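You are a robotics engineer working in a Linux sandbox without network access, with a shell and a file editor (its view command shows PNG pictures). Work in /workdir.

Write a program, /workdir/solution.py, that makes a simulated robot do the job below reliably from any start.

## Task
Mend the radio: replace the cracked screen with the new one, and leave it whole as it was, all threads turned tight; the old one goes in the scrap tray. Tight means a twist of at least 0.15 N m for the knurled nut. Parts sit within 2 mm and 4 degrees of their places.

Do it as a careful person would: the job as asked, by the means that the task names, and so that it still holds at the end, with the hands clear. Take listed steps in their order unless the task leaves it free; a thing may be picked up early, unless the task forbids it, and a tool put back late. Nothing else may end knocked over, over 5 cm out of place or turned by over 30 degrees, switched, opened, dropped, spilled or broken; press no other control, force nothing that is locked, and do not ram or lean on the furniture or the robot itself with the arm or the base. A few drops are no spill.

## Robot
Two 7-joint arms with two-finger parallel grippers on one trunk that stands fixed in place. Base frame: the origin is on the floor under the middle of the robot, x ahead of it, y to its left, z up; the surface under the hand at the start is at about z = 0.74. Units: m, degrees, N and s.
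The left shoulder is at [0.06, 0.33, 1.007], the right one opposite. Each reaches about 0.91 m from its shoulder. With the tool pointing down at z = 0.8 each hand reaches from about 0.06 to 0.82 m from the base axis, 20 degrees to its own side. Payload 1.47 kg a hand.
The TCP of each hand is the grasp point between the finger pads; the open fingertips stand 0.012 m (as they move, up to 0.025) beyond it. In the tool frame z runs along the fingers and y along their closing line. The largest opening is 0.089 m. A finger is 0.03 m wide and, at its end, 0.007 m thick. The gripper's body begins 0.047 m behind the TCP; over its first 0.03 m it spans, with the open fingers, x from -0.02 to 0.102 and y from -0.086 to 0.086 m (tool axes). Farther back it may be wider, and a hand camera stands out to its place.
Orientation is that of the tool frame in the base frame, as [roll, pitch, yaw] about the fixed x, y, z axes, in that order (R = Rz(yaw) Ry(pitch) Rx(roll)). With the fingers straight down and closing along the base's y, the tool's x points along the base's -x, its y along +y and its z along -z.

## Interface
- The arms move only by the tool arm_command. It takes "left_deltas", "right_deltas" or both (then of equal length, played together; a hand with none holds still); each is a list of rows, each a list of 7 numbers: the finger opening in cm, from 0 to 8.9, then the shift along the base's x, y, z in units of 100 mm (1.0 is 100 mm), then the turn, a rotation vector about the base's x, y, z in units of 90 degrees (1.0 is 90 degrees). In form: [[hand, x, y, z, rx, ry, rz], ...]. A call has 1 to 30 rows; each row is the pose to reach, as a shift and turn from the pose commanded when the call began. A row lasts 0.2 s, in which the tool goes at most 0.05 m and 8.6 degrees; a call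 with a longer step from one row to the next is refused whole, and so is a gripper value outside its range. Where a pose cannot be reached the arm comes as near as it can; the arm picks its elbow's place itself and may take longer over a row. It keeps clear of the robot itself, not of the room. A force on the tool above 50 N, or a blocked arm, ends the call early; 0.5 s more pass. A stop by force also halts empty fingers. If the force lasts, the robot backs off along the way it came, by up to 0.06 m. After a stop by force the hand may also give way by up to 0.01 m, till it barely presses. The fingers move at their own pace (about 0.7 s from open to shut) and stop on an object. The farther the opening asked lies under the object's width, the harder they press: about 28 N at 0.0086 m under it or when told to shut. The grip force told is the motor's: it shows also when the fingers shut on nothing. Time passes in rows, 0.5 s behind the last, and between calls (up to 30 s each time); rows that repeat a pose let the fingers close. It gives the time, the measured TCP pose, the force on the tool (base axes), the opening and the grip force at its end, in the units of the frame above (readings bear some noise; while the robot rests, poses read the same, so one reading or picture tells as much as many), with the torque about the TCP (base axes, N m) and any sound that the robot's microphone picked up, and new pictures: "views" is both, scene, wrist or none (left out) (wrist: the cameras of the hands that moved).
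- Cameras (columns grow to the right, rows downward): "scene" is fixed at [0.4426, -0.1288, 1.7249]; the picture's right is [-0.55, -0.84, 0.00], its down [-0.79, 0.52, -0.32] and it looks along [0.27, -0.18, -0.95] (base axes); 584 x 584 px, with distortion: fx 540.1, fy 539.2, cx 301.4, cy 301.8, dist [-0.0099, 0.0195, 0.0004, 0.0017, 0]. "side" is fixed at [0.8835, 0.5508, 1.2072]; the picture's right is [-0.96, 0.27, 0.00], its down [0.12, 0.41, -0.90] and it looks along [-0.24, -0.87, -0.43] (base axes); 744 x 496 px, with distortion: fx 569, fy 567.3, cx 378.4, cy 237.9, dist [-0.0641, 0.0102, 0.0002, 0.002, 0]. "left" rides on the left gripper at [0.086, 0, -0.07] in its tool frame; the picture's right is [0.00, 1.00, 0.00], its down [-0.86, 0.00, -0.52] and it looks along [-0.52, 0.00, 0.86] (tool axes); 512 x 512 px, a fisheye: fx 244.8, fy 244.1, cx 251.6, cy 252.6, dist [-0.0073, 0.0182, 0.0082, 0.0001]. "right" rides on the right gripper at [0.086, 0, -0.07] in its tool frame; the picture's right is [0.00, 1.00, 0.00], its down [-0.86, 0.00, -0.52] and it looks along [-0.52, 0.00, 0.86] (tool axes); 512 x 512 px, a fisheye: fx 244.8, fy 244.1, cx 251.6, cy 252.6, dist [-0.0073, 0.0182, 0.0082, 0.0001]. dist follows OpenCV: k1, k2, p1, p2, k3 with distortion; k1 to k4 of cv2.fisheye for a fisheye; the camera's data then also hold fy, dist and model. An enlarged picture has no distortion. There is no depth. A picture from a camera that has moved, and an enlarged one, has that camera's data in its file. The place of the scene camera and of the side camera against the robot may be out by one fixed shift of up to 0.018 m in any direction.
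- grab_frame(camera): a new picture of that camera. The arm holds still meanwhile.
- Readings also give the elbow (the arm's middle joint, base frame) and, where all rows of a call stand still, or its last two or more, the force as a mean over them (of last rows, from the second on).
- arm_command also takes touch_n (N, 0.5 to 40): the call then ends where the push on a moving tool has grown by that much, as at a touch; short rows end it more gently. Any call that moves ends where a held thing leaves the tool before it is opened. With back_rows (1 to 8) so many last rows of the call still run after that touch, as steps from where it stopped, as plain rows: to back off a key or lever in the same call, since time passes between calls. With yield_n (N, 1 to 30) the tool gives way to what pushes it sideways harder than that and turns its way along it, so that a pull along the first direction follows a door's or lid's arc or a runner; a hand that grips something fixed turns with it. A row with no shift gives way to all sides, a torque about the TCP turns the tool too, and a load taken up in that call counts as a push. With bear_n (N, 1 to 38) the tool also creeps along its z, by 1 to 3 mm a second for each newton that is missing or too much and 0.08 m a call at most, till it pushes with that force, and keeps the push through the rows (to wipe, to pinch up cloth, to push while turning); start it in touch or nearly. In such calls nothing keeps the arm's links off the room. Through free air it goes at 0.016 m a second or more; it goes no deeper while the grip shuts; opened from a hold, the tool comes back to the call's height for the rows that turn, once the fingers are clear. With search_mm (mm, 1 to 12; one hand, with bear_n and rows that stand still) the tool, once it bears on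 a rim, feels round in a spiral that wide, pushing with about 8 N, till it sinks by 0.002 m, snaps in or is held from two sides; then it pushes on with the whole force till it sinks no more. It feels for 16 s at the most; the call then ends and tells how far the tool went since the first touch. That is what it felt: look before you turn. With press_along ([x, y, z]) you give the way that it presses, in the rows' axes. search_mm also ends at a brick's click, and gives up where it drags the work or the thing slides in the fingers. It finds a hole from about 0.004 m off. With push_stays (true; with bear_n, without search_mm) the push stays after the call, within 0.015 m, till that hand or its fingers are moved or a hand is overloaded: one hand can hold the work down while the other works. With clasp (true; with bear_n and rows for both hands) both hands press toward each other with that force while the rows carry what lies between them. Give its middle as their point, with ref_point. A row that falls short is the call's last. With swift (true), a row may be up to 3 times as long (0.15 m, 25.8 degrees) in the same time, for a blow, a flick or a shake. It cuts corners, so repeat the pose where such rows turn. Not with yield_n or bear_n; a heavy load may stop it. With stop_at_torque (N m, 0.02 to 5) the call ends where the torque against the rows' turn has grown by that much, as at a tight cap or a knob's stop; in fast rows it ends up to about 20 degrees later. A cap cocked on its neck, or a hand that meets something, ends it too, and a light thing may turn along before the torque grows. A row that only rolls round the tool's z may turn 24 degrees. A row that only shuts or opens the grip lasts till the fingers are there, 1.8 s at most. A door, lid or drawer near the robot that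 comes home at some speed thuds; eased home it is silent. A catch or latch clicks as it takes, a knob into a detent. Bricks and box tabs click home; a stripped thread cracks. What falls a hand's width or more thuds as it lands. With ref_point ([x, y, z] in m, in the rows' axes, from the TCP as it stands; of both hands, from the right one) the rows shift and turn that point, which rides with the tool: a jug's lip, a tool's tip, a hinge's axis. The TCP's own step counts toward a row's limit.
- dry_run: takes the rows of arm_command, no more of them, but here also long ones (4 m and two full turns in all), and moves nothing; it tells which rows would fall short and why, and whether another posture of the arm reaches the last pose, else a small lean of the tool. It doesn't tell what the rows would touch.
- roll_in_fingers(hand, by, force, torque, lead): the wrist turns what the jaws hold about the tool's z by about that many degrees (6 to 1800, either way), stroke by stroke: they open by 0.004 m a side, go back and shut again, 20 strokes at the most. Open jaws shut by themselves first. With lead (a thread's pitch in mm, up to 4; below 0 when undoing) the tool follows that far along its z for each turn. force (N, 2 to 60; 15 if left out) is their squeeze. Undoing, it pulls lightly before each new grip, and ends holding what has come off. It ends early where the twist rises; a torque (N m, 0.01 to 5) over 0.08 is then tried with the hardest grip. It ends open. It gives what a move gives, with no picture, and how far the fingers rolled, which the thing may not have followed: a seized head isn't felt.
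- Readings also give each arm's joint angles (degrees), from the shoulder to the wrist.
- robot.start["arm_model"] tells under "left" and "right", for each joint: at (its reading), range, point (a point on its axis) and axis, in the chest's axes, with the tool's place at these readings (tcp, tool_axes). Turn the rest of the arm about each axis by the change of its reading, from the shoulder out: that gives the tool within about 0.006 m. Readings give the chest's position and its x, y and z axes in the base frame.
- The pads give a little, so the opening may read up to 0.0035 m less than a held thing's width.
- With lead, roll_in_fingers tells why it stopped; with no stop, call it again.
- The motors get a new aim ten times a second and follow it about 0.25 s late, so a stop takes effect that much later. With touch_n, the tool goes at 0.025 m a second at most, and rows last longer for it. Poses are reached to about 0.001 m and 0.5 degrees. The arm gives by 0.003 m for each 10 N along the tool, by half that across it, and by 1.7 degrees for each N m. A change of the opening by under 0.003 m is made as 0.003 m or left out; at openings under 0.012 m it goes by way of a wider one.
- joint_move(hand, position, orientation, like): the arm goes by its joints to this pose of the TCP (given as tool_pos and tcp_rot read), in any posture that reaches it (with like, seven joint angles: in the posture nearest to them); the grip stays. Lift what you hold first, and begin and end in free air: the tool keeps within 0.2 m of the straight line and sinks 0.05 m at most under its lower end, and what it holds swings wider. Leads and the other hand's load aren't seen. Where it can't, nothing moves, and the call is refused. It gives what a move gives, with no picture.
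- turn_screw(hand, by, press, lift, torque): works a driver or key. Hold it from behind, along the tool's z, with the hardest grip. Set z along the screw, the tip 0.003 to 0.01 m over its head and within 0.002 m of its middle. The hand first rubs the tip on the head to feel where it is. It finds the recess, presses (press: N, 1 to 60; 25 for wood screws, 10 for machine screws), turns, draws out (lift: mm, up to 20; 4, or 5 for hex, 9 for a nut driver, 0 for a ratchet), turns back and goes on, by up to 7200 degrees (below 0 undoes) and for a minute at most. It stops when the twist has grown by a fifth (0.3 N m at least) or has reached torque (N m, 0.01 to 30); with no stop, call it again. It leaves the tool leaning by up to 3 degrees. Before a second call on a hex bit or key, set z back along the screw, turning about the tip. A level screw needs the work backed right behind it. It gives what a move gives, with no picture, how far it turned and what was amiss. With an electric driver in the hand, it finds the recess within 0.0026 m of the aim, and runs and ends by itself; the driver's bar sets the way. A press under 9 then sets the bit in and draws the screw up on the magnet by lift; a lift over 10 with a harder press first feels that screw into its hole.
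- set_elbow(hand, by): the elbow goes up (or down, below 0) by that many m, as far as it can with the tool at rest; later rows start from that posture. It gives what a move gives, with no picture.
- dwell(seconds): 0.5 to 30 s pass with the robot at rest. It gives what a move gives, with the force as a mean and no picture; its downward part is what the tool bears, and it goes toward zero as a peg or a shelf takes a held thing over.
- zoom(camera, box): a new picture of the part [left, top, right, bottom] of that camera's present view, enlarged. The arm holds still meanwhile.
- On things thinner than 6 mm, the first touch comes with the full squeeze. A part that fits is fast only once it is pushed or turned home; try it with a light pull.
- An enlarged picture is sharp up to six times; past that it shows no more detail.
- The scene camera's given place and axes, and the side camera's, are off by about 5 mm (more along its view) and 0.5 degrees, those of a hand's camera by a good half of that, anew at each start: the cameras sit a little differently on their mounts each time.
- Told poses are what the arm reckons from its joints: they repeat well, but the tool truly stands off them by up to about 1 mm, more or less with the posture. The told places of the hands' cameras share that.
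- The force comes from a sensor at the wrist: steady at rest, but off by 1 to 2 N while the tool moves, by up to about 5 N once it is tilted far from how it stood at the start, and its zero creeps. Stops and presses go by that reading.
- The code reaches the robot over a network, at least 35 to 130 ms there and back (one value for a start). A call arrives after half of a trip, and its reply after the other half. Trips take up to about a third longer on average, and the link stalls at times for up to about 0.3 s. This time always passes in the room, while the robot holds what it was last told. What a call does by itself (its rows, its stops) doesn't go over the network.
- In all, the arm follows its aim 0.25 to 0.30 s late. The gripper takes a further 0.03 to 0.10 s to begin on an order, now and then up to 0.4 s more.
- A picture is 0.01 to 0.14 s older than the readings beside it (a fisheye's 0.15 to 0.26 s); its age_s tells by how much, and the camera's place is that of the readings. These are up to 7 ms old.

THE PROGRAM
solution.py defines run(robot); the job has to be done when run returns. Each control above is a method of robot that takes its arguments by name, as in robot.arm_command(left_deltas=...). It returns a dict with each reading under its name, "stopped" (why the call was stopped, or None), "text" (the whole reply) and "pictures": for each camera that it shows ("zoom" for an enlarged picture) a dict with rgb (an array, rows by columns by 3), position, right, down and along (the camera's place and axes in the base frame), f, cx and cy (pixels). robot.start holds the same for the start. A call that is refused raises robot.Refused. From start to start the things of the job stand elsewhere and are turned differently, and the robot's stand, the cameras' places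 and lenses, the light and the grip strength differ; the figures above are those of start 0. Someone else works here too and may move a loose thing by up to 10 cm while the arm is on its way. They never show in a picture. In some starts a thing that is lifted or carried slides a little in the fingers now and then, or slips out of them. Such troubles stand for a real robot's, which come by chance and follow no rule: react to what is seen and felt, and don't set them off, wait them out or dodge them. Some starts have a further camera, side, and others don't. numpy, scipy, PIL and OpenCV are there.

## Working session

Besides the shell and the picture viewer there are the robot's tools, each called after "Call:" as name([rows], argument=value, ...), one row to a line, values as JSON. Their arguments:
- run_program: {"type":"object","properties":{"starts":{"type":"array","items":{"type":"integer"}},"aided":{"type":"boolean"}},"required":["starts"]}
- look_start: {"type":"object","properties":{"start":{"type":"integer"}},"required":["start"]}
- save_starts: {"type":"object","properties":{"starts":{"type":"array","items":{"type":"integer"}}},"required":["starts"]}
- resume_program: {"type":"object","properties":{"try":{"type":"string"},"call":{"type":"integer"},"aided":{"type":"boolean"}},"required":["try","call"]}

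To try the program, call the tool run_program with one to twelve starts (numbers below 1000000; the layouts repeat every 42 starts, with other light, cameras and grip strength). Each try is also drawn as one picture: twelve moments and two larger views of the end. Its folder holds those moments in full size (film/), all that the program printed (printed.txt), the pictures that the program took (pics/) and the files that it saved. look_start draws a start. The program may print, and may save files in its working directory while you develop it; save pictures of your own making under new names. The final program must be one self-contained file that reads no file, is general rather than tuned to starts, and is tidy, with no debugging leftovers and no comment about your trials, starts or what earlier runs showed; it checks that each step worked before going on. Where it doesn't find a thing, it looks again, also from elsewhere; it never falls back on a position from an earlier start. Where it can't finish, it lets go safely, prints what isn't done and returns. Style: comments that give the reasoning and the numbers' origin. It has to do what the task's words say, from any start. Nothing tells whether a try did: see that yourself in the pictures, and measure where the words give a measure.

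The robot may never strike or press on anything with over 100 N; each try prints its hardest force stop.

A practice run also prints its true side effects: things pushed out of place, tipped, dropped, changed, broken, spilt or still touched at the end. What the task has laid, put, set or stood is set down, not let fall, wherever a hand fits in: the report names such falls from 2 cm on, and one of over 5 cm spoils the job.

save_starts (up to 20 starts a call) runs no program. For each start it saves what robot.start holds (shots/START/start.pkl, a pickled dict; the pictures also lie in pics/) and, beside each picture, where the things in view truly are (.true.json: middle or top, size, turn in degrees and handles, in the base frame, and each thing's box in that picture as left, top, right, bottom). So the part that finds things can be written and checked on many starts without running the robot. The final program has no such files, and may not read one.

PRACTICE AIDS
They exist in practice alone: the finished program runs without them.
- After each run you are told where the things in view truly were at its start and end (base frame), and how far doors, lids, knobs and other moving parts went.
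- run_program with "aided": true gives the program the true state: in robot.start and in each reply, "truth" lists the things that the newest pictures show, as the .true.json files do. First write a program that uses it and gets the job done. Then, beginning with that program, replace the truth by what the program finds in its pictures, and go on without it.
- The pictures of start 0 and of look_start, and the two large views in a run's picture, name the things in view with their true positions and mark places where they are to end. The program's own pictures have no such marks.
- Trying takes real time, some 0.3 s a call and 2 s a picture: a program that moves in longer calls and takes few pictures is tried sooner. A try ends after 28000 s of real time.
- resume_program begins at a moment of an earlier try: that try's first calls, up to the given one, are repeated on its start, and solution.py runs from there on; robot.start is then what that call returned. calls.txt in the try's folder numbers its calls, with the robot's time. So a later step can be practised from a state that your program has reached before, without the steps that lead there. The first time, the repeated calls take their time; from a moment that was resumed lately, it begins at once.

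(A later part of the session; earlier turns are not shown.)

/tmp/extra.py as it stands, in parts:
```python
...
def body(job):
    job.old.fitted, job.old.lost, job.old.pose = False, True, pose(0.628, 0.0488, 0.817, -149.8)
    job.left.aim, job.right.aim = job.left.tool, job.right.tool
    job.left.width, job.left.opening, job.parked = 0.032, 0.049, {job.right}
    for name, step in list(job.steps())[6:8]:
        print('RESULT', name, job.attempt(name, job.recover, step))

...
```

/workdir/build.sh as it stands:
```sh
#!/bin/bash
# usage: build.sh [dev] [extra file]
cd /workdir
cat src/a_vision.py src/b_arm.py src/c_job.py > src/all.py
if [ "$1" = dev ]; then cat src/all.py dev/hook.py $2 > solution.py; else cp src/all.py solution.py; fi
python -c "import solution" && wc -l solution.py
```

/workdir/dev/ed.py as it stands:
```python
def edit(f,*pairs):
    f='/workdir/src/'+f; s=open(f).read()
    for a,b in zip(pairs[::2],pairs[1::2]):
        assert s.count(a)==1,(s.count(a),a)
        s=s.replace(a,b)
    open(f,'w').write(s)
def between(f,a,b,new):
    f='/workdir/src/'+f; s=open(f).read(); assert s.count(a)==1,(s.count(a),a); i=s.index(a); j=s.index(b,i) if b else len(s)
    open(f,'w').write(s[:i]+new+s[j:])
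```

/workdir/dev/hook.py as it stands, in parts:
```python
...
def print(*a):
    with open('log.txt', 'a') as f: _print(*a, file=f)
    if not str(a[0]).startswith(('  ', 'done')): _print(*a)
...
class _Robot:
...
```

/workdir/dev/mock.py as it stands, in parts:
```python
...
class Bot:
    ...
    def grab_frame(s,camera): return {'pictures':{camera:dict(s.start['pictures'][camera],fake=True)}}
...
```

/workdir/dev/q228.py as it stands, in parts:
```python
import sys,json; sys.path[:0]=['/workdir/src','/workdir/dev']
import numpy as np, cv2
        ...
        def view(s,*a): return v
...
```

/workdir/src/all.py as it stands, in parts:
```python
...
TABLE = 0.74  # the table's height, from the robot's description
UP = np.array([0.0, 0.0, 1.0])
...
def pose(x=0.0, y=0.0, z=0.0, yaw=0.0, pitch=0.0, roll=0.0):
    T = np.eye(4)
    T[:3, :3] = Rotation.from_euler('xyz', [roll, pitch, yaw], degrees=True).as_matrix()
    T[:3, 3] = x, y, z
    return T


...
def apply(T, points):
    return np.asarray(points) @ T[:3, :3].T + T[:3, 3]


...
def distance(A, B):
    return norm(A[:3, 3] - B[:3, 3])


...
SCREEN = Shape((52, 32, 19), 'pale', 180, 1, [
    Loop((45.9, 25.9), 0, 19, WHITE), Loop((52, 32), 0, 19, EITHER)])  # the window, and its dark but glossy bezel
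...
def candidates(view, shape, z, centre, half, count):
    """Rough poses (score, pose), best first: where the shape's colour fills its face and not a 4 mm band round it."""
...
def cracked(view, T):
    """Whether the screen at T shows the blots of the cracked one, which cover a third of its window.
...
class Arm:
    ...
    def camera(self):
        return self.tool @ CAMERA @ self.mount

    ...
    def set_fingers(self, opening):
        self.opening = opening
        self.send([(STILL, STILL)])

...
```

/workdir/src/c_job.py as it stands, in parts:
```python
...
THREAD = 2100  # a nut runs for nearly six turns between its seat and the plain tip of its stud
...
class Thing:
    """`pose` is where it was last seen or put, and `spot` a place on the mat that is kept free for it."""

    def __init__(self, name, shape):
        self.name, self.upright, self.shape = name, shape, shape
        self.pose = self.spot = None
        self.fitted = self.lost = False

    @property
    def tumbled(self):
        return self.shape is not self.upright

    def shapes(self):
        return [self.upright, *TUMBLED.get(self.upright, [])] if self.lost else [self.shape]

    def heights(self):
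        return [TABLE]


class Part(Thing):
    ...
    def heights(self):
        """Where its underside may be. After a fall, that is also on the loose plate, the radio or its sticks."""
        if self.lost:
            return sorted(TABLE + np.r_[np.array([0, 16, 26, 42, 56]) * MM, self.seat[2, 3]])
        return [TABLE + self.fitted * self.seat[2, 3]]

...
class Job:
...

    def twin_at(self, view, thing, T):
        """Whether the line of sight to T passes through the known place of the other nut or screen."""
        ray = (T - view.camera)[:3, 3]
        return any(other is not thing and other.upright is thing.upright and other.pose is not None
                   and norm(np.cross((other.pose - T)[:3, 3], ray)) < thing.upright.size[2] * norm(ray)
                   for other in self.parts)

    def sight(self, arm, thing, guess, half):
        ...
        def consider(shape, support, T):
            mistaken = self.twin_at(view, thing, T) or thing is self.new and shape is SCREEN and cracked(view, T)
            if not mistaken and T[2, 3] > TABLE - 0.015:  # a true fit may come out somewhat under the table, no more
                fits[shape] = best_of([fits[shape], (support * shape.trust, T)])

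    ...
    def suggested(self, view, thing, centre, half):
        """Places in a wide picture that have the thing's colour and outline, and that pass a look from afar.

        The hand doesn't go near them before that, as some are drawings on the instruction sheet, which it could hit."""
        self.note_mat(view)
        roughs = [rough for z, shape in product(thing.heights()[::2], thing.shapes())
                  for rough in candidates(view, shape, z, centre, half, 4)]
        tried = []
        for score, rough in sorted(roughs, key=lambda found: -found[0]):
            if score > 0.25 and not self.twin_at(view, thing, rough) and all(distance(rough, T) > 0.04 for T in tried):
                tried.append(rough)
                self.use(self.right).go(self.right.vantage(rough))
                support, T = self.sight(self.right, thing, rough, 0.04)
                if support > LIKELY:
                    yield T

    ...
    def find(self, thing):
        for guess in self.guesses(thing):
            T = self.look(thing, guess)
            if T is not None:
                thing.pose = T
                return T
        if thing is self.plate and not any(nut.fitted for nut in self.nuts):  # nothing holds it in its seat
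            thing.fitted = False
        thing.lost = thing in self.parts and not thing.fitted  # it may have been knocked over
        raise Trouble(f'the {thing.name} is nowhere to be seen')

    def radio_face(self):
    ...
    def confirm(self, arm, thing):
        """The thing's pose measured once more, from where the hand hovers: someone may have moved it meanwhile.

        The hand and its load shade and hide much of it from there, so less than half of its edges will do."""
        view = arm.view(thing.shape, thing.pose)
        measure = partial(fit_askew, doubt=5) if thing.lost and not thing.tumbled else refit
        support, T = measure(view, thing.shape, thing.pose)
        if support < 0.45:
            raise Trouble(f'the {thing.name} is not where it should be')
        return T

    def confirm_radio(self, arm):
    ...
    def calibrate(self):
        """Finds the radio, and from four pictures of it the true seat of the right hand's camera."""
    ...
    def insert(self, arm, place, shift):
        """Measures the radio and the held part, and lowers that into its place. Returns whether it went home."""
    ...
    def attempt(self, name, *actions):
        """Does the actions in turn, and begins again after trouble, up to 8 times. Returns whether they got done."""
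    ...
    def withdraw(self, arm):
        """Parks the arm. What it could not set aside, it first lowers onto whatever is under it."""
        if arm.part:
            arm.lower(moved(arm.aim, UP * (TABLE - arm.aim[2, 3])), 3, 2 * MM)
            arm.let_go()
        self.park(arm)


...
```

```bash
cd /workdir && cat > /tmp/e1.py <<'EOF'
import sys; sys.path.insert(0,'/workdir/dev')
from ed import edit
edit('c_job.py',
'''    """`pose` is where it was last seen or put, and `spot` a place on the mat that is kept free for it."""

    def __init__(self, name, shape):
        self.name, self.upright, self.shape = name, shape, shape
        self.pose = self.spot = None
        self.fitted = self.lost = False
''',
'''    """`pose` is where it was last seen or put, and `spot` a place on the mat that is kept free for it.

    `mirages` are poses at which it seemed to lie after a fall, but did not show from a second place."""

    def __init__(self, name, shape):
        self.name, self.upright, self.shape = name, shape, shape
        self.pose = self.spot = None
        self.fitted = self.lost = False
        self.mirages = []
''',
'''    def twin_at(self, view, thing, T):
        """Whether the line of sight to T passes through the known place of the other nut or screen."""
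        ray = (T - view.camera)[:3, 3]
        return any(other is not thing and other.upright is thing.upright and other.pose is not None
                   and norm(np.cross((other.pose - T)[:3, 3], ray)) < thing.upright.size[2] * norm(ray)
                   for other in self.parts)
''',
'''    def twin_at(self, view, thing, shape, T):
        """Whether the line of sight to the shape's top at T passes through the top of the other nut or screen."""
        top = apply(T, shape.top * UP)
        ray = top - view.camera[:3, 3]
        return any(norm(np.cross(apply(other.pose, other.shape.top * UP) - top, ray)) < other.upright.top * norm(ray)
                   for other in self.parts
                   if other is not thing and other.upright is thing.upright and other.pose is not None)
''',
'''            mistaken = self.twin_at(view, thing, T) or thing is self.new and shape is SCREEN and cracked(view, T)
''',
'''            mistaken = (self.twin_at(view, thing, shape, T) or any(distance(T, P) < 0.01 for P in thing.mirages)
                        or thing is self.new and shape is SCREEN and cracked(view, T))
''',
'''        roughs = [rough for z, shape in product(thing.heights()[::2], thing.shapes())
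                  for rough in candidates(view, shape, z, centre, half, 4)]
        tried = []
        for score, rough in sorted(roughs, key=lambda found: -found[0]):
            if score > 0.25 and not self.twin_at(view, thing, rough) and all(distance(rough, T) > 0.04 for T in tried):
''',
'''        roughs = [(score, rough) for z, shape in product(thing.heights()[::2], thing.shapes())
                  for score, rough in candidates(view, shape, z, centre, half, 4)
                  if score > 0.25 and not self.twin_at(view, thing, shape, rough)]
        tried = []
        for _, rough in sorted(roughs, key=lambda found: -found[0]):
            if all(distance(rough, T) > 0.04 for T in tried):
''',
'''        thing.lost = thing in self.parts and not thing.fitted  # it may have been knocked over
''',
'''        thing.lost = thing in self.parts and not thing.fitted  # it may have been knocked over
        thing.mirages.clear()  # one of them may be the thing after all
''',
'''        if support < 0.45:
            raise''',
'''        if support < 0.45:
            if thing.lost:
                thing.mirages.append(thing.pose)
            raise''')
EOF
python /tmp/e1.py; grep -n "mirages\|lost" src/c_job.py
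```

```text
15:    `mirages` are poses at which it seemed to lie after a fall, but did not show from a second place."""
20:        self.fitted = self.lost = False
21:        self.mirages = []
28:        return [self.upright, *TUMBLED.get(self.upright, [])] if self.lost else [self.shape]
54:        if self.lost:
153:            mistaken = (self.twin_at(view, thing, shape, T) or any(distance(T, P) < 0.01 for P in thing.mirages)
163:        if thing.lost and best_of(fits.values())[0] <= SURE:  # it is not on the mat, and may lean on something
227:        thing.lost = thing in self.parts and not thing.fitted  # it may have been knocked over
228:        thing.mirages.clear()  # one of them may be the thing after all
256:        measure = partial(fit_askew, doubt=5) if thing.lost and not thing.tumbled else refit
259:            if thing.lost:
260:                thing.mirages.append(thing.pose)
326:        ray, height = (seen - arm.camera)[:3, 3], max(part.pose[2, 3], TABLE) if part.lost else part.heights()[0]
328:        if arm is self.left and not part.lost:  # that camera is not calibrated, so the difference is its own error
374:        part.pose, part.lost = T, not sure
438:                part.fitted, part.lost = on_stud, False
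441:            part.lost = True
455:            if part.lost:
582:        screen.lost = False
620:        part.pose, part.lost = self.body.pose @ place, True
625:        part.fitted, part.lost = True, False
```

```bash
cd /workdir && cat > /tmp/e2.py <<'EOF'
import sys; sys.path.insert(0,'/workdir/dev')
from ed import edit
edit('c_job.py',
'''    `mirages` are poses at which it seemed to lie after a fall, but did not show from a second place."""
''',
'''    `mirages` are tumbled shapes and poses in which it seemed to lie, but did not show from a second place."""
''',
'''            mistaken = (self.twin_at(view, thing, shape, T) or any(distance(T, P) < 0.01 for P in thing.mirages)
                        or thing is self.new and shape is SCREEN and cracked(view, T))
''',
'''            mistaken = (self.twin_at(view, thing, shape, T)
                        or any(shape is other and distance(T, P) < 0.01 for other, P in thing.mirages)
                        or thing is self.new and shape is SCREEN and cracked(view, T))
''',
'''            if thing.lost:
                thing.mirages.append(thing.pose)
''',
'''            if thing.tumbled:
                thing.mirages.append((thing.shape, thing.pose))
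''')
EOF
python /tmp/e2.py; cat > dev/r228.py <<'EOF'

def run(robot):
    start = dict(robot.start); start['pictures'] = {}
    for c in ('scene', 'right', 'left'):
        start['pictures'][c] = robot.grab_frame(camera=c)['pictures'][c]
    R = _Robot(robot); R.start = start
    job = Job(R)
    lost = job.right.tool @ pose(z=0.03)
    job.right.set_fingers(0.06)
    for p in job.parts: p.fitted = False
    job.plate.pose = pose(.65, -.481, TABLE)
    job.body.pose = pose(.768, -.245, TABLE)
    job.find(job.plate)
    job.calibrate()
    for t, xy in ((job.tray, (.779, .001)), (job.new, (.564, -.001)), (job.frame, (.535, -.199)), (job.nuts[0], (.595, -.115)), (job.nuts[1], (.555, -.3))):
        t.pose = pose(*xy, TABLE); job.find(t)
    for n in job.nuts: n.turned = THREAD
    job.old.pose, job.old.lost = pose(.65, .022, .8, 30), True
    steps = list(job.steps())[6:]
    try:
        while steps and job.attempt(steps[0][0], job.recover, steps[0][1]):
            print(f'done: {steps.pop(0)[0]}')
    except Exception: print(_tb.format_exc())
    for arm in job.arms: job.withdraw(arm)
    print('LEFT', [s[0] for s in steps])
EOF
./build.sh dev dev/r228.py
```

```text
1530 solution.py
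```

Call:
resume_program(try="043_start228", call=195, aided=true)

```text
start 228: the program ran to its end; ended at 942 s after 362 calls; force stops 0; side effects: none; picture: runs/044_start228/film.png
truly, at the start (base frame, m): radio body middle [0.768, -0.245, 0.773], turned -96.0 degrees; new screen middle [0.564, -0.001, 0.749], turned 128.0 degrees; screen frame middle [0.703, -0.238, 0.775], turned -96.0 degrees; face plate middle [0.749, -0.243, 0.783], turned -96.0 degrees; knurled nut middle [0.706, -0.174, 0.789], turned -96.0 degrees; knurled nut middle [0.692, -0.301, 0.789], turned -96.0 degrees; cracked screen middle [0.703, -0.238, 0.77], turned -96.0 degrees; scrap top [0.779, 0.001, 0.744], turned -69.0 degrees
truly, at the end (base frame, m): radio body middle [0.766, -0.246, 0.773], turned -97.0 degrees; new screen middle [0.701, -0.237, 0.77], turned 83.0 degrees; screen frame middle [0.701, -0.237, 0.775], turned -97.0 degrees; face plate middle [0.746, -0.244, 0.783], turned -97.0 degrees; knurled nut middle [0.705, -0.174, 0.789], turned -46.0 degrees; knurled nut middle [0.689, -0.301, 0.789], turned -40.0 degrees; cracked screen middle [0.778, 0.002, 0.753], turned 155.0 degrees; scrap top [0.779, 0.001, 0.744], turned -69.0 degrees
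LEFT []
```

```bash
cd /workdir && grep -v "^    \[" runs/044_start228/log.txt | cut -c1-170 | sed -n 1,140p
```

```text
  [ 339.9 #4] recog PLATE try_level<sight (651.7 -475.4 741.0 | 0.0 0.0 -96.1) d (1.7 5.6 1.0 | 0.0 0.0 -96.1) q 1.00 pic 4
  [ 343.2 #6] recog BODY try_level<sight (747.8 -237.6 740.9 | 0.0 0.0 -96.1) d (-20.2 7.4 0.9 | 0.0 0.0 -96.1) q 0.90 pic 6
  [ 345.4 #8] recog BODY try_level<sight (747.7 -237.5 739.5 | 0.0 0.0 -96.1) d (-0.1 -0.1 -0.5 | 0.0 0.0 -0.0) q 0.91 pic 8
  [ 350.2 #10] fit PLATE calibrate<run (654.4 -484.0 741.2 | 0.0 0.0 -96.1) d (8.3 3.6 1.2 | 0.0 0.0 0.0) q 1.00 pic 10
  [ 350.2 #10] fit PLATE calibrate<run (654.4 -484.0 741.2 | 0.3 -0.1 -96.1) d (0.0 -0.0 -0.0 | 0.3 -0.1 -0.0) q 1.00 pic 10
  [ 354.5 #13] fit PLATE calibrate<run (651.6 -475.3 740.7 | 0.0 0.0 -96.1) d (-0.0 -0.1 0.7 | 0.0 0.0 0.0) q 1.00 pic 13
  [ 354.5 #13] fit PLATE calibrate<run (651.7 -475.4 740.7 | -0.1 0.2 -96.1) d (0.1 0.0 0.0 | -0.1 0.2 0.0) q 1.00 pic 13
  [ 356.3 #16] fit PLATE calibrate<run (651.7 -475.8 740.9 | 0.0 0.0 -96.0) d (0.4 0.0 0.9 | 0.0 0.0 0.1) q 1.00 pic 16
  [ 356.3 #16] fit PLATE calibrate<run (651.7 -475.8 740.9 | -0.0 0.2 -96.1) d (0.0 0.1 0.0 | -0.0 0.2 -0.0) q 1.00 pic 16
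  [ 360.5 #19] fit PLATE calibrate<run (644.7 -480.7 741.0 | 0.0 0.0 -96.1) d (6.1 -6.4 1.0 | 0.0 0.0 -0.0) q 1.00 pic 19
  [ 360.5 #19] fit PLATE calibrate<run (644.7 -480.7 741.0 | -0.1 -0.2 -96.1) d (-0.0 0.0 -0.0 | -0.1 -0.2 -0.0) q 1.00 pic 19
  [ 360.5 #20] mount (4.7 0.3 1.1 | 0.1 0.1 0.2) misfit 1.6
  [ 364.4 #22] recog TRAY try_level<sight (778.5 1.3 739.5 | 0.0 0.0 -69.3) d (-0.5 0.3 -0.5 | 0.0 0.0 -69.3) q 0.89 pic 22
  [ 367.1 #24] recog SCREEN try_level<sight (563.3 -1.8 737.8 | 0.0 0.0 -52.3) d (-0.7 -0.8 -2.2 | 0.0 0.0 -52.3) q 1.00 pic 24
  [ 369.6 #26] recog FRAME try_level<sight (534.7 -199.6 740.7 | 0.0 0.0 83.7) d (-0.3 -0.6 0.7 | 0.0 0.0 83.7) q 1.00 pic 26
  [ 371.6 #28] recog NUT try_level<sight (594.8 -115.2 739.9 | 0.0 0.0 0.0) d (-0.2 -0.2 -0.1 | 0.0 0.0 0.0) q 1.00 pic 28
  [ 373.9 #30] recog NUT try_level<sight (555.0 -299.8 740.2 | 0.0 0.0 0.0) d (-0.0 0.2 0.2 | 0.0 0.0 0.0) q 1.00 pic 30
  [ 373.9 #30] step put the cracked screen in the scrap tray
  [ 377.1 #32] recog SCREEN try_level<sight (650.0 22.0 740.0 | 0.0 0.0 30.0) d (0.0 -0.0 0.0 | 0.0 0.0 0.0) q 0.00 pic 32
  [ 377.1 #32] recog SCREEN_flip try_level<sight (706.8 66.7 740.0 | 0.0 0.0 41.0) d (71.5 10.3 0.0 | 0.0 0.0 11.0) q 0.02 pic 32
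  [ 377.1 #32] recog SCREEN_edge try_level<sight (650.0 22.0 740.0 | 0.0 0.0 30.0) d (0.0 -0.0 0.0 | 0.0 0.0 0.0) q 0.00 pic 32
  [ 377.1 #32] recog SCREEN_end try_level<sight (610.0 -10.8 740.0 | 0.0 0.0 0.0) d (-51.1 -8.4 -0.0 | 0.0 0.0 -30.0) q 0.04 pic 32
  [ 377.1 #32] recog SCREEN try_level<sight (601.5 -16.4 756.0 | 0.0 0.0 89.9) d (-61.2 -9.0 0.0 | 0.0 0.0 59.9) q 0.03 pic 32
  [ 377.1 #32] recog SCREEN_flip try_level<sight (599.2 -19.7 755.9 | 0.0 0.0 37.9) d (-64.9 -10.7 -0.1 | 0.0 0.0 7.9) q 0.25 pic 32
  [ 377.1 #32] recog SCREEN_edge try_level<sight (650.0 22.0 756.0 | 0.0 0.0 30.0) d (0.0 -0.0 0.0 | 0.0 0.0 0.0) q 0.00 pic 32
  [ 377.1 #32] recog SCREEN_end try_level<sight (650.0 22.0 756.0 | 0.0 0.0 30.0) d (0.0 -0.0 0.0 | 0.0 0.0 0.0) q 0.00 pic 32
  [ 377.1 #32] recog SCREEN try_level<sight (592.9 -17.1 761.2 | 0.0 0.0 85.6) d (-69.0 -5.4 0.2 | 0.0 0.0 55.6) q 0.13 pic 32
  [ 377.1 #32] recog SCREEN_flip try_level<sight (609.5 -14.8 761.6 | 0.0 0.0 -7.7) d (-53.5 -11.7 0.6 | 0.0 0.0 -37.7) q 0.03 pic 32
  [ 377.1 #32] recog SCREEN_edge try_level<sight (650.0 22.0 761.0 | 0.0 0.0 30.0) d (0.0 -0.0 0.0 | 0.0 0.0 0.0) q 0.00 pic 32
  [ 377.1 #32] recog SCREEN_end try_level<sight (650.0 22.0 761.0 | 0.0 0.0 30.0) d (0.0 -0.0 0.0 | 0.0 0.0 0.0) q 0.00 pic 32
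  [ 377.1 #32] recog SCREEN try_level<sight (596.6 -14.6 766.1 | 0.0 0.0 86.4) d (-64.5 -5.0 0.1 | 0.0 0.0 56.4) q 0.12 pic 32
  [ 377.1 #32] recog SCREEN_flip try_level<sight (605.0 -12.3 766.0 | 0.0 0.0 -0.0) d (-56.1 -7.2 -0.0 | 0.0 0.0 -30.0) q 0.02 pic 32
  [ 377.1 #32] recog SCREEN_edge try_level<sight (650.0 22.0 766.0 | 0.0 0.0 30.0) d (0.0 -0.0 0.0 | 0.0 0.0 0.0) q 0.00 pic 32
  [ 377.1 #32] recog SCREEN_end try_level<sight (650.0 22.0 766.0 | 0.0 0.0 30.0) d (0.0 -0.0 0.0 | 0.0 0.0 0.0) q 0.00 pic 32
  [ 377.1 #32] recog SCREEN try_level<sight (601.7 -15.4 782.0 | 0.0 0.0 89.5) d (-60.5 -8.2 -0.0 | 0.0 0.0 59.5) q 0.20 pic 32
  [ 377.1 #32] recog SCREEN_flip try_level<sight (602.6 -11.9 782.0 | 0.0 0.0 0.2) d (-58.0 -5.7 0.0 | 0.0 0.0 -29.8) q 0.12 pic 32
  [ 377.1 #32] recog SCREEN_edge try_level<sight (650.0 22.0 782.0 | 0.0 0.0 30.0) d (0.0 -0.0 0.0 | 0.0 0.0 0.0) q 0.00 pic 32
  [ 377.1 #32] recog SCREEN_end try_level<sight (645.0 18.2 782.1 | 0.0 0.0 37.5) d (-6.2 -0.8 0.1 | 0.0 0.0 7.5) q 0.17 pic 32
  [ 377.1 #32] recog SCREEN try_level<sight (649.6 21.7 796.0 | 0.0 0.0 37.3) d (-0.5 -0.1 0.0 | 0.0 0.0 7.3) q 0.05 pic 32
  [ 377.1 #32] recog SCREEN_flip try_level<sight (650.0 22.0 796.0 | 0.0 0.0 30.0) d (0.0 -0.0 0.0 | 0.0 0.0 0.0) q 0.00 pic 32
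  [ 377.1 #32] recog SCREEN_edge try_level<sight (642.4 16.2 796.2 | 0.0 0.0 37.6) d (-9.5 -1.3 0.2 | 0.0 0.0 7.6) q 0.18 pic 32
  [ 377.1 #32] recog SCREEN_end try_level<sight (651.2 22.9 796.0 | 0.0 0.0 37.5) d (1.5 0.2 -0.0 | 0.0 0.0 7.5) q 0.18 pic 32
  [ 377.1 #32] askew SCREEN sight<look (650.0 22.0 763.5 | 0.0 0.0 30.0) d (0.0 -0.0 0.0 | 0.0 0.0 0.0) q 0.00 pic 32
  [ 377.1 #32] askew SCREEN sight<look (587.7 -9.7 783.4 | -6.9 23.1 40.1) d (5.6 14.0 1.4 | -6.9 23.1 -49.4) q 0.34 pic 32
  [ 377.1 #32] askew SCREEN_flip sight<look (599.2 -19.8 755.9 | 0.0 0.0 37.7) d (-0.0 0.0 0.0 | 0.0 0.0 -0.1) q 0.25 pic 32
  [ 377.1 #32] askew SCREEN_edge sight<look (642.4 16.2 796.2 | 0.0 0.0 37.7) d (0.0 0.0 -0.0 | 0.0 0.0 0.0) q 0.18 pic 32
  [ 377.1 #32] askew SCREEN_end sight<look (651.2 22.9 796.0 | 0.0 0.0 37.7) d (0.0 0.0 -0.0 | 0.0 0.0 0.1) q 0.18 pic 32
  [ 382.5 #34] cand SCREEN 0.84(564 0 740) 0.50(654 -81 740) 0.30(726 -10 740) 0.23(578 -128 740)
  [ 382.5 #34] cand SCREEN_flip 0.91(651 -86 740) 0.81(563 0 740) 0.28(728 -15 740) 0.23(570 -133 740)
  [ 382.5 #34] cand SCREEN_edge 0.62(645 -78 740) 0.55(559 -2 740) 0.41(720 -16 740) 0.26(672 -84 740)
  [ 382.5 #34] cand SCREEN_end 0.64(656 -77 740) 0.64(629 -84 740) 0.54(554 3 740) 0.54(572 -12 740)
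  [ 382.5 #34] cand SCREEN 0.93(563 -2 761) 0.61(645 -82 761) 0.28(716 -15 761) 0.23(484 35 761)
  [ 382.5 #34] cand SCREEN_flip 0.90(646 -82 761) 0.71(561 -1 761) 0.28(718 -17 761) 0.22(574 -124 761)
  [ 382.5 #34] cand SCREEN_edge 0.59(641 -75 761) 0.56(565 -5 761) 0.41(709 -18 761) 0.25(491 27 761)
  [ 382.5 #34] cand SCREEN_end 0.60(649 -75 761) 0.60(567 -8 761) 0.59(625 -80 761) 0.37(557 7 761)
  [ 382.5 #34] cand SCREEN 0.86(640 -79 782) 0.83(563 -3 782) 0.30(706 -18 782) 0.27(492 28 782)
  [ 382.5 #34] cand SCREEN_flip 0.78(639 -79 782) 0.61(560 -4 782) 0.25(704 -20 782) 0.22(489 27 782)
  [ 382.5 #34] cand SCREEN_edge 0.59(560 -2 782) 0.55(638 -72 782) 0.36(700 -18 782) 0.27(491 22 782)
  [ 382.5 #34] cand SCREEN_end 0.76(563 -7 782) 0.55(620 -74 782) 0.55(642 -73 782) 0.31(688 -15 782)
  [ 387.9 #36] recog SCREEN try_level<sight (650.6 -85.2 753.2 | 0.0 0.0 19.8) d (0.9 0.2 13.2 | 0.0 0.0 -88.2) q 0.32 pic 36
  [ 387.9 #36] recog SCREEN_flip try_level<sight (651.4 -87.1 738.9 | 0.0 0.0 109.9) d (-1.2 -0.0 -1.1 | 0.0 0.0 1.9) q 1.00 pic 36
  [ 387.9 #36] recog SCREEN_edge try_level<sight (647.8 -82.3 737.5 | 0.0 0.0 109.8) d (4.5 1.9 -2.5 | 0.0 0.0 1.8) q 0.48 pic 36
  [ 387.9 #36] recog SCREEN_end try_level<sight (653.0 -82.1 740.0 | 0.0 0.0 109.8) d (3.1 -3.1 0.0 | 0.0 0.0 1.8) q 0.50 pic 36
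  [ 387.9 #36] recog SCREEN try_level<sight (648.7 -86.9 766.4 | 0.0 0.0 19.9) d (-0.2 2.4 10.4 | 0.0 0.0 -88.1) q 0.38 pic 36
  [ 387.9 #36] recog SCREEN_flip try_level<sight (651.3 -87.2 740.2 | 0.0 0.0 109.9) d (-1.2 0.1 -15.8 | 0.0 0.0 1.9) q 1.00 pic 36
  [ 387.9 #36] recog SCREEN_edge try_level<sight (649.1 -83.2 756.0 | 0.0 0.0 109.8) d (3.2 1.0 0.0 | 0.0 0.0 1.8) q 0.47 pic 36
  [ 387.9 #36] recog SCREEN_end try_level<sight (650.4 -84.2 756.0 | 0.0 0.0 109.8) d (1.9 -0.0 0.0 | 0.0 0.0 1.8) q 0.50 pic 36
  [ 387.9 #36] recog SCREEN try_level<sight (648.6 -87.0 767.4 | 0.0 0.0 19.9) d (-0.2 2.6 6.4 | 0.0 0.0 -88.1) q 0.38 pic 36
  [ 387.9 #36] recog SCREEN_flip try_level<sight (651.2 -87.3 740.9 | 0.0 0.0 109.9) d (-1.3 0.2 -20.1 | 0.0 0.0 1.9) q 1.00 pic 36
  [ 387.9 #36] recog SCREEN_edge try_level<sight (643.5 -85.6 761.0 | 0.0 0.0 109.8) d (2.7 7.0 -0.0 | 0.0 0.0 1.8) q 0.47 pic 36
  [ 387.9 #36] recog SCREEN_end try_level<sight (649.6 -84.9 761.0 | 0.0 0.0 109.8) d (1.5 1.0 -0.0 | 0.0 0.0 1.8) q 0.50 pic 36
  [ 387.9 #36] recog SCREEN try_level<sight (648.0 -87.3 769.1 | 0.0 0.0 19.8) d (-0.3 3.3 3.1 | 0.0 0.0 -88.2) q 0.42 pic 36
  [ 387.9 #36] recog SCREEN_flip try_level<sight (651.0 -87.4 742.3 | 0.0 0.0 109.8) d (-1.3 0.4 -23.7 | 0.0 0.0 1.8) q 1.00 pic 36
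  [ 387.9 #36] recog SCREEN_edge try_level<sight (649.1 -84.0 766.0 | 0.0 0.0 109.8) d (2.5 1.2 0.0 | 0.0 0.0 1.8) q 0.46 pic 36
  [ 387.9 #36] recog SCREEN_end try_level<sight (648.8 -85.5 766.0 | 0.0 0.0 109.8) d (1.1 1.9 -0.0 | 0.0 0.0 1.8) q 0.50 pic 36
  [ 387.9 #36] recog SCREEN try_level<sight (647.3 -88.0 775.3 | 0.0 0.0 19.8) d (-0.8 4.1 -6.7 | 0.0 0.0 -88.2) q 0.33 pic 36
  [ 387.9 #36] recog SCREEN_flip try_level<sight (649.7 -86.1 782.0 | 0.0 0.0 110.0) d (0.3 1.2 -0.0 | 0.0 0.0 2.0) q 0.45 pic 36
  [ 387.9 #36] recog SCREEN_edge try_level<sight (649.0 -85.2 782.0 | 0.0 0.0 109.8) d (1.4 1.6 0.0 | 0.0 0.0 1.8) q 0.43 pic 36
  [ 387.9 #36] recog SCREEN_end try_level<sight (646.2 -87.7 782.0 | 0.0 0.0 109.9) d (-0.1 5.1 -0.0 | 0.0 0.0 1.9) q 0.50 pic 36
  [ 387.9 #36] recog SCREEN try_level<sight (643.6 -91.0 797.7 | 0.0 0.0 19.9) d (-2.5 8.5 1.7 | 0.0 0.0 -88.1) q 0.36 pic 36
  [ 387.9 #36] recog SCREEN_flip try_level<sight (649.2 -85.8 796.0 | 0.0 0.0 110.0) d (0.8 1.7 -0.0 | 0.0 0.0 2.0) q 0.42 pic 36
  [ 387.9 #36] recog SCREEN_edge try_level<sight (648.9 -86.2 796.0 | 0.0 0.0 109.8) d (0.4 2.0 -0.0 | 0.0 0.0 1.8) q 0.42 pic 36
  [ 387.9 #36] recog SCREEN_end try_level<sight (639.4 -91.1 796.0 | 0.0 0.0 109.9) d (-1.3 12.6 0.0 | 0.0 0.0 1.9) q 0.50 pic 36
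  [ 387.9 #36] askew SCREEN sight<suggested (635.2 -79.4 739.1 | -1.8 -45.5 111.5) d (11.2 13.0 -0.9 | -1.8 -45.5 3.5) q 0.32 pic 36
  [ 387.9 #36] askew SCREEN sight<suggested (647.5 -87.7 772.8 | 0.0 0.0 19.8) d (-0.6 -0.2 3.7 | 0.0 0.0 -0.0) q 0.46 pic 36
  [ 387.9 #36] askew SCREEN_flip sight<suggested (651.4 -87.1 738.9 | 0.0 0.0 109.9) d (0.0 -0.0 -0.0 | 0.0 0.0 0.0) q 1.00 pic 36
  [ 387.9 #36] askew SCREEN_edge sight<suggested (649.0 -81.3 728.4 | 0.0 0.0 109.8) d (0.6 -1.5 -9.1 | 0.0 0.0 -0.0) q 0.63 pic 36
  [ 387.9 #36] askew SCREEN_end sight<suggested (653.0 -82.1 740.0 | 0.0 0.0 109.9) d (-0.0 0.0 -0.0 | 0.0 0.0 0.1) q 0.50 pic 36
  [ 393.7 #38] recog SCREEN try_level<sight (594.7 -125.1 740.1 | 0.0 0.0 80.9) d (-16.4 66.3 0.1 | 0.0 0.0 -29.0) q 0.43 pic 38
  [ 393.7 #38] recog SCREEN_flip try_level<sight (651.4 -86.9 739.5 | 0.0 0.0 109.8) d (0.2 -0.1 -0.5 | 0.0 0.0 -0.1) q 1.00 pic 38
  [ 393.7 #38] recog SCREEN_edge try_level<sight (649.3 -80.8 727.1 | 0.0 0.0 109.8) d (6.6 -0.2 -12.9 | 0.0 0.0 -0.1) q 0.63 pic 38
  [ 393.7 #38] recog SCREEN_end try_level<sight (667.8 -81.7 767.1 | 0.0 0.0 109.8) d (-0.5 -17.3 27.1 | 0.0 0.0 -0.1) q 0.68 pic 38
  [ 393.7 #38] recog SCREEN try_level<sight (654.4 -84.5 754.5 | 0.0 0.0 -160.2) d (1.4 -3.7 -1.5 | 0.0 0.0 89.9) q 0.46 pic 38
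  [ 393.7 #38] recog SCREEN_flip try_level<sight (651.5 -86.9 739.7 | 0.0 0.0 109.8) d (0.2 -0.1 -16.3 | 0.0 0.0 -0.1) q 1.00 pic 38
  [ 393.7 #38] recog SCREEN_edge try_level<sight (658.9 -85.4 789.4 | 0.0 0.0 109.8) d (-0.9 -7.6 33.4 | 0.0 0.0 -0.1) q 0.75 pic 38
  [ 393.7 #38] recog SCREEN_end try_level<sight (669.5 -81.6 770.9 | 0.0 0.0 109.8) d (-1.0 -18.9 14.9 | 0.0 0.0 -0.1) q 0.82 pic 38
  [ 393.7 #38] recog SCREEN try_level<sight (657.9 -85.2 769.7 | 0.0 0.0 -160.2) d (-0.4 -6.7 8.7 | 0.0 0.0 89.9) q 0.36 pic 38
  [ 393.7 #38] recog SCREEN_flip try_level<sight (651.5 -86.9 739.7 | 0.0 0.0 109.8) d (0.2 -0.1 -21.3 | 0.0 0.0 -0.1) q 1.00 pic 38
  [ 393.7 #38] recog SCREEN_edge try_level<sight (659.0 -85.4 790.2 | 0.0 0.0 109.8) d (-1.0 -7.7 29.2 | 0.0 0.0 -0.1) q 0.72 pic 38
  [ 393.7 #38] recog SCREEN_end try_level<sight (668.5 -82.0 770.9 | 0.0 0.0 109.8) d (-1.0 -17.8 9.9 | 0.0 0.0 -0.1) q 0.82 pic 38
  [ 393.7 #38] recog SCREEN try_level<sight (657.9 -85.2 769.8 | 0.0 0.0 -160.2) d (-0.4 -6.7 3.8 | 0.0 0.0 89.9) q 0.36 pic 38
  [ 393.7 #38] recog SCREEN_flip try_level<sight (651.5 -86.9 739.8 | 0.0 0.0 109.8) d (0.2 -0.1 -26.2 | 0.0 0.0 -0.1) q 1.00 pic 38
  [ 393.7 #38] recog SCREEN_edge try_level<sight (659.0 -85.4 790.5 | 0.0 0.0 109.8) d (-1.0 -7.7 24.5 | 0.0 0.0 -0.0) q 0.73 pic 38
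  [ 393.7 #38] recog SCREEN_end try_level<sight (668.5 -82.0 771.0 | 0.0 0.0 109.8) d (-1.0 -17.8 5.0 | 0.0 0.0 -0.1) q 0.82 pic 38
  [ 393.7 #38] recog SCREEN try_level<sight (657.9 -85.2 770.1 | 0.0 0.0 -160.2) d (-0.4 -6.8 -11.9 | 0.0 0.0 89.9) q 0.36 pic 38
  [ 393.7 #38] recog SCREEN_flip try_level<sight (651.5 -86.9 740.1 | 0.0 0.0 109.8) d (0.2 -0.2 -41.9 | 0.0 0.0 -0.1) q 1.00 pic 38
  [ 393.7 #38] recog SCREEN_edge try_level<sight (659.1 -85.4 790.9 | 0.0 0.0 109.8) d (-1.0 -7.8 8.9 | 0.0 0.0 -0.1) q 0.72 pic 38
  [ 393.7 #38] recog SCREEN_end try_level<sight (668.5 -82.0 771.2 | 0.0 0.0 109.8) d (-1.0 -17.8 -10.8 | 0.0 0.0 -0.1) q 0.82 pic 38
  [ 393.7 #38] recog SCREEN try_level<sight (658.0 -85.2 770.6 | 0.0 0.0 -160.2) d (-0.4 -6.8 -25.4 | 0.0 0.0 89.9) q 0.36 pic 38
  [ 393.7 #38] recog SCREEN_flip try_level<sight (651.6 -86.9 740.7 | 0.0 0.0 109.8) d (0.2 -0.3 -55.3 | 0.0 0.0 -0.1) q 1.00 pic 38
  [ 393.7 #38] recog SCREEN_edge try_level<sight (659.1 -85.4 791.1 | 0.0 0.0 109.8) d (-1.0 -7.8 -4.9 | 0.0 0.0 -0.1) q 0.72 pic 38
  [ 393.7 #38] recog SCREEN_end try_level<sight (669.7 -81.6 771.4 | 0.0 0.0 109.8) d (-1.0 -19.0 -24.6 | 0.0 0.0 -0.0) q 0.82 pic 38
  [ 393.7 #38] askew SCREEN_flip sight<look (651.4 -86.9 739.5 | 0.0 0.0 109.8) d (0.2 -0.1 0.6 | 0.0 0.0 -0.1) q 1.00 pic 38
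  [ 393.7 #38] askew SCREEN sight<look (654.4 -84.5 754.4 | 0.0 0.0 -160.2) d (0.0 -0.0 -0.0 | 0.0 0.0 0.0) q 0.46 pic 38
  [ 393.7 #38] askew SCREEN_flip sight<look (651.4 -86.9 739.5 | 0.0 0.0 109.8) d (0.0 0.0 -0.0 | 0.0 0.0 0.0) q 1.00 pic 38
  [ 393.7 #38] askew SCREEN_edge sight<look (659.1 -85.4 791.0 | 0.0 0.0 109.8) d (-0.1 -0.2 1.6 | 0.0 0.0 0.0) q 0.73 pic 38
  [ 393.7 #38] askew SCREEN_end sight<look (673.2 -80.4 770.9 | -5.3 0.1 109.8) d (-0.1 -3.9 -0.1 | -5.3 0.1 0.0) q 1.00 pic 38
  [ 393.7 #38] spot cracked screen (435.0 -80.0 740.0 | 0.0 0.0 0.0)
  [ 400.4 #40] fit SCREEN_flip confirm<pick (651.6 -87.3 739.2 | 0.0 0.0 109.9) d (-0.4 -0.1 -0.3 | 0.0 0.0 0.1) q 1.00 pic 40
  [ 410.1 #44] spot cracked screen (435.0 -80.0 740.0 | 0.0 0.0 0.0)
  [ 425.4 #53] recog SCREEN try_level<sight (433.5 -77.1 738.8 | 0.0 0.0 123.4) d (0.4 3.2 -1.2 | 0.0 0.0 89.7) q 0.40 pic 53
  [ 425.4 #53] recog SCREEN_flip try_level<sight (435.3 -79.6 739.1 | 0.0 0.0 33.4) d (0.4 0.1 -0.9 | 0.0 0.0 -0.3) q 1.00 pic 53
  [ 425.4 #53] recog SCREEN_edge try_level<sight (430.5 -82.9 728.1 | 0.0 0.0 33.4) d (-5.4 0.1 -11.9 | 0.0 0.0 -0.3) q 0.63 pic 53
  [ 425.4 #53] recog SCREEN_end try_level<sight (436.8 -73.5 740.0 | 0.0 0.0 33.4) d (5.1 4.4 -0.0 | 0.0 0.0 -0.3) q 0.50 pic 53
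  [ 425.4 #53] recog SCREEN try_level<sight (440.9 -76.7 760.6 | 0.0 0.0 123.4) d (6.8 -0.5 4.6 | 0.0 0.0 89.7) q 0.31 pic 53
  [ 425.4 #53] recog SCREEN_flip try_level<sight (435.4 -79.6 739.4 | 0.0 0.0 33.4) d (0.5 0.1 -16.6 | 0.0 0.0 -0.3) q 1.00 pic 53
  [ 425.4 #53] recog SCREEN_edge try_level<sight (436.2 -75.0 755.9 | 0.0 0.0 33.3) d (3.8 3.5 -0.1 | 0.0 0.0 -0.3) q 0.45 pic 53
  [ 425.4 #53] recog SCREEN_end try_level<sight (450.7 -71.8 776.2 | 0.0 0.0 33.3) d (17.7 -1.9 20.2 | 0.0 0.0 -0.3) q 0.68 pic 53
  [ 425.4 #53] recog SCREEN try_level<sight (440.9 -76.6 760.8 | 0.0 0.0 123.4) d (6.8 -0.5 -0.2 | 0.0 0.0 89.7) q 0.31 pic 53
  [ 425.4 #53] recog SCREEN_flip try_level<sight (435.4 -79.6 739.5 | 0.0 0.0 33.4) d (0.6 0.1 -21.5 | 0.0 0.0 -0.3) q 1.00 pic 53
  [ 425.4 #53] recog SCREEN_edge try_level<sight (442.8 -70.0 761.0 | 0.0 0.0 34.0) d (12.0 4.0 -0.0 | 0.0 0.0 0.3) q 0.43 pic 53
  [ 425.4 #53] recog SCREEN_end try_level<sight (450.4 -72.0 776.2 | 0.0 0.0 31.8) d (17.3 -1.9 15.2 | 0.0 0.0 -1.9) q 0.83 pic 53
  [ 425.4 #53] recog SCREEN try_level<sight (441.0 -76.6 761.0 | 0.0 0.0 123.4) d (6.8 -0.5 -5.0 | 0.0 0.0 89.7) q 0.31 pic 53
  [ 425.4 #53] recog SCREEN_flip try_level<sight (435.4 -79.6 739.7 | 0.0 0.0 33.3) d (0.6 0.1 -26.3 | 0.0 0.0 -0.3) q 1.00 pic 53
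  [ 425.4 #53] recog SCREEN_edge try_level<sight (443.7 -67.3 776.8 | 0.0 0.0 34.2) d (14.3 5.8 10.8 | 0.0 0.0 0.5) q 0.40 pic 53
  [ 425.4 #53] recog SCREEN_end try_level<sight (450.8 -71.7 776.6 | 0.0 0.0 33.4) d (17.7 -1.9 10.6 | 0.0 0.0 -0.3) q 0.68 pic 53
  [ 425.4 #53] recog SCREEN try_level<sight (441.8 -74.2 774.2 | 0.0 0.0 123.4) d (8.9 1.0 -7.8 | 0.0 0.0 89.7) q 0.36 pic 53
  [ 425.4 #53] recog SCREEN_flip try_level<sight (435.6 -79.5 740.6 | 0.0 0.0 33.3) d (0.8 0.1 -41.4 | 0.0 0.0 -0.4) q 1.00 pic 53
  [ 425.4 #53] recog SCREEN_edge try_level<sight (456.9 -80.3 799.7 | 0.0 0.0 33.4) d (18.1 -12.4 17.7 | 0.0 0.0 -0.3) q 0.59 pic 53
  [ 425.4 #53] recog SCREEN_end try_level<sight (451.7 -71.9 780.5 | 0.0 0.0 33.4) d (18.3 -2.5 -1.5 | 0.0 0.0 -0.3) q 0.82 pic 53
```

View /workdir/runs/044_start228/film.png

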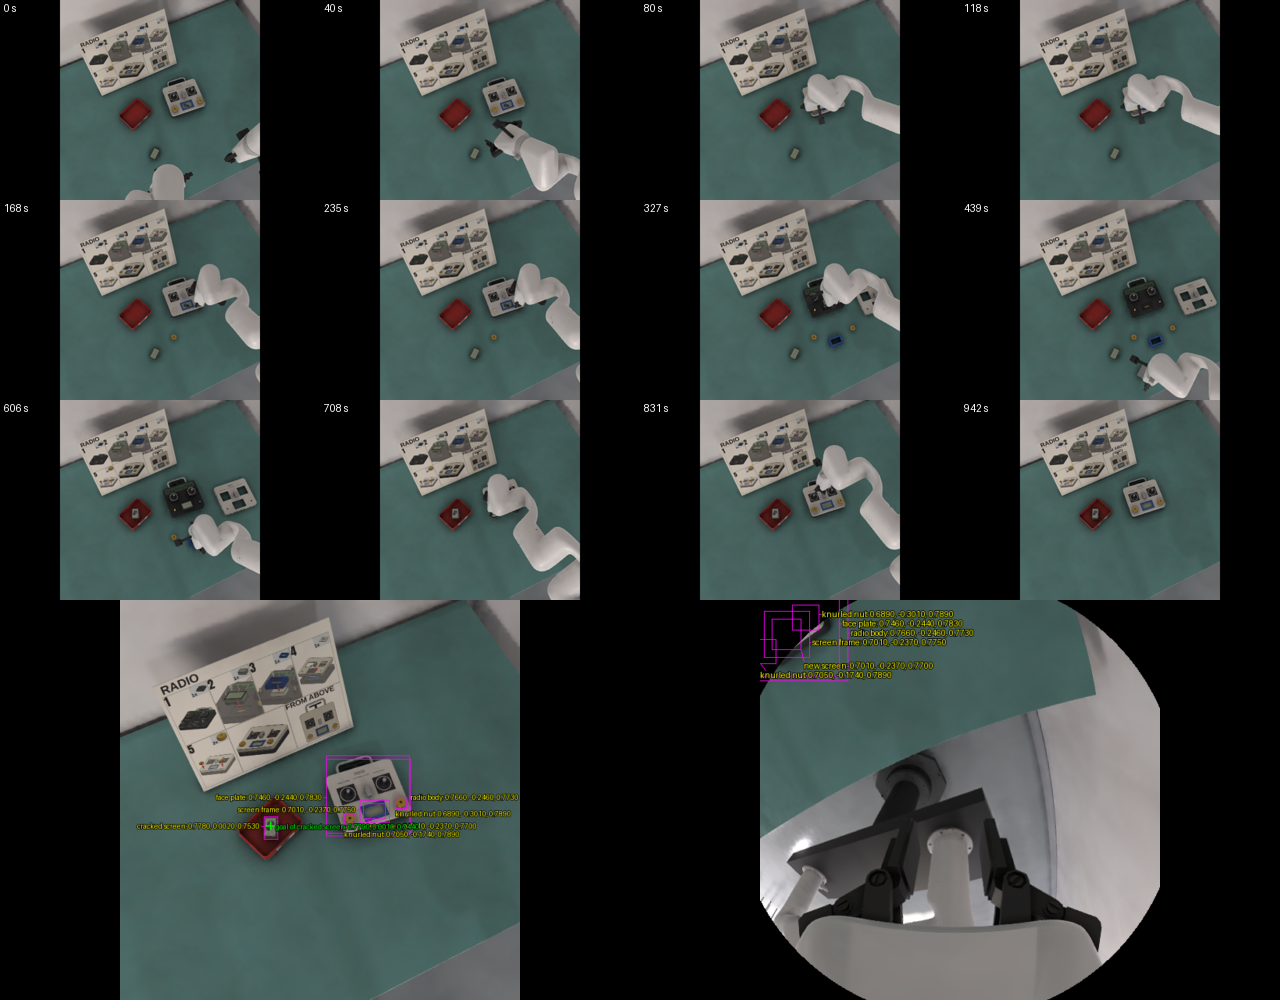

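```bash
cd /workdir && cp -r src old/src_044 && ./build.sh dev dev/drop.py
```

```text
1540 solution.py
```

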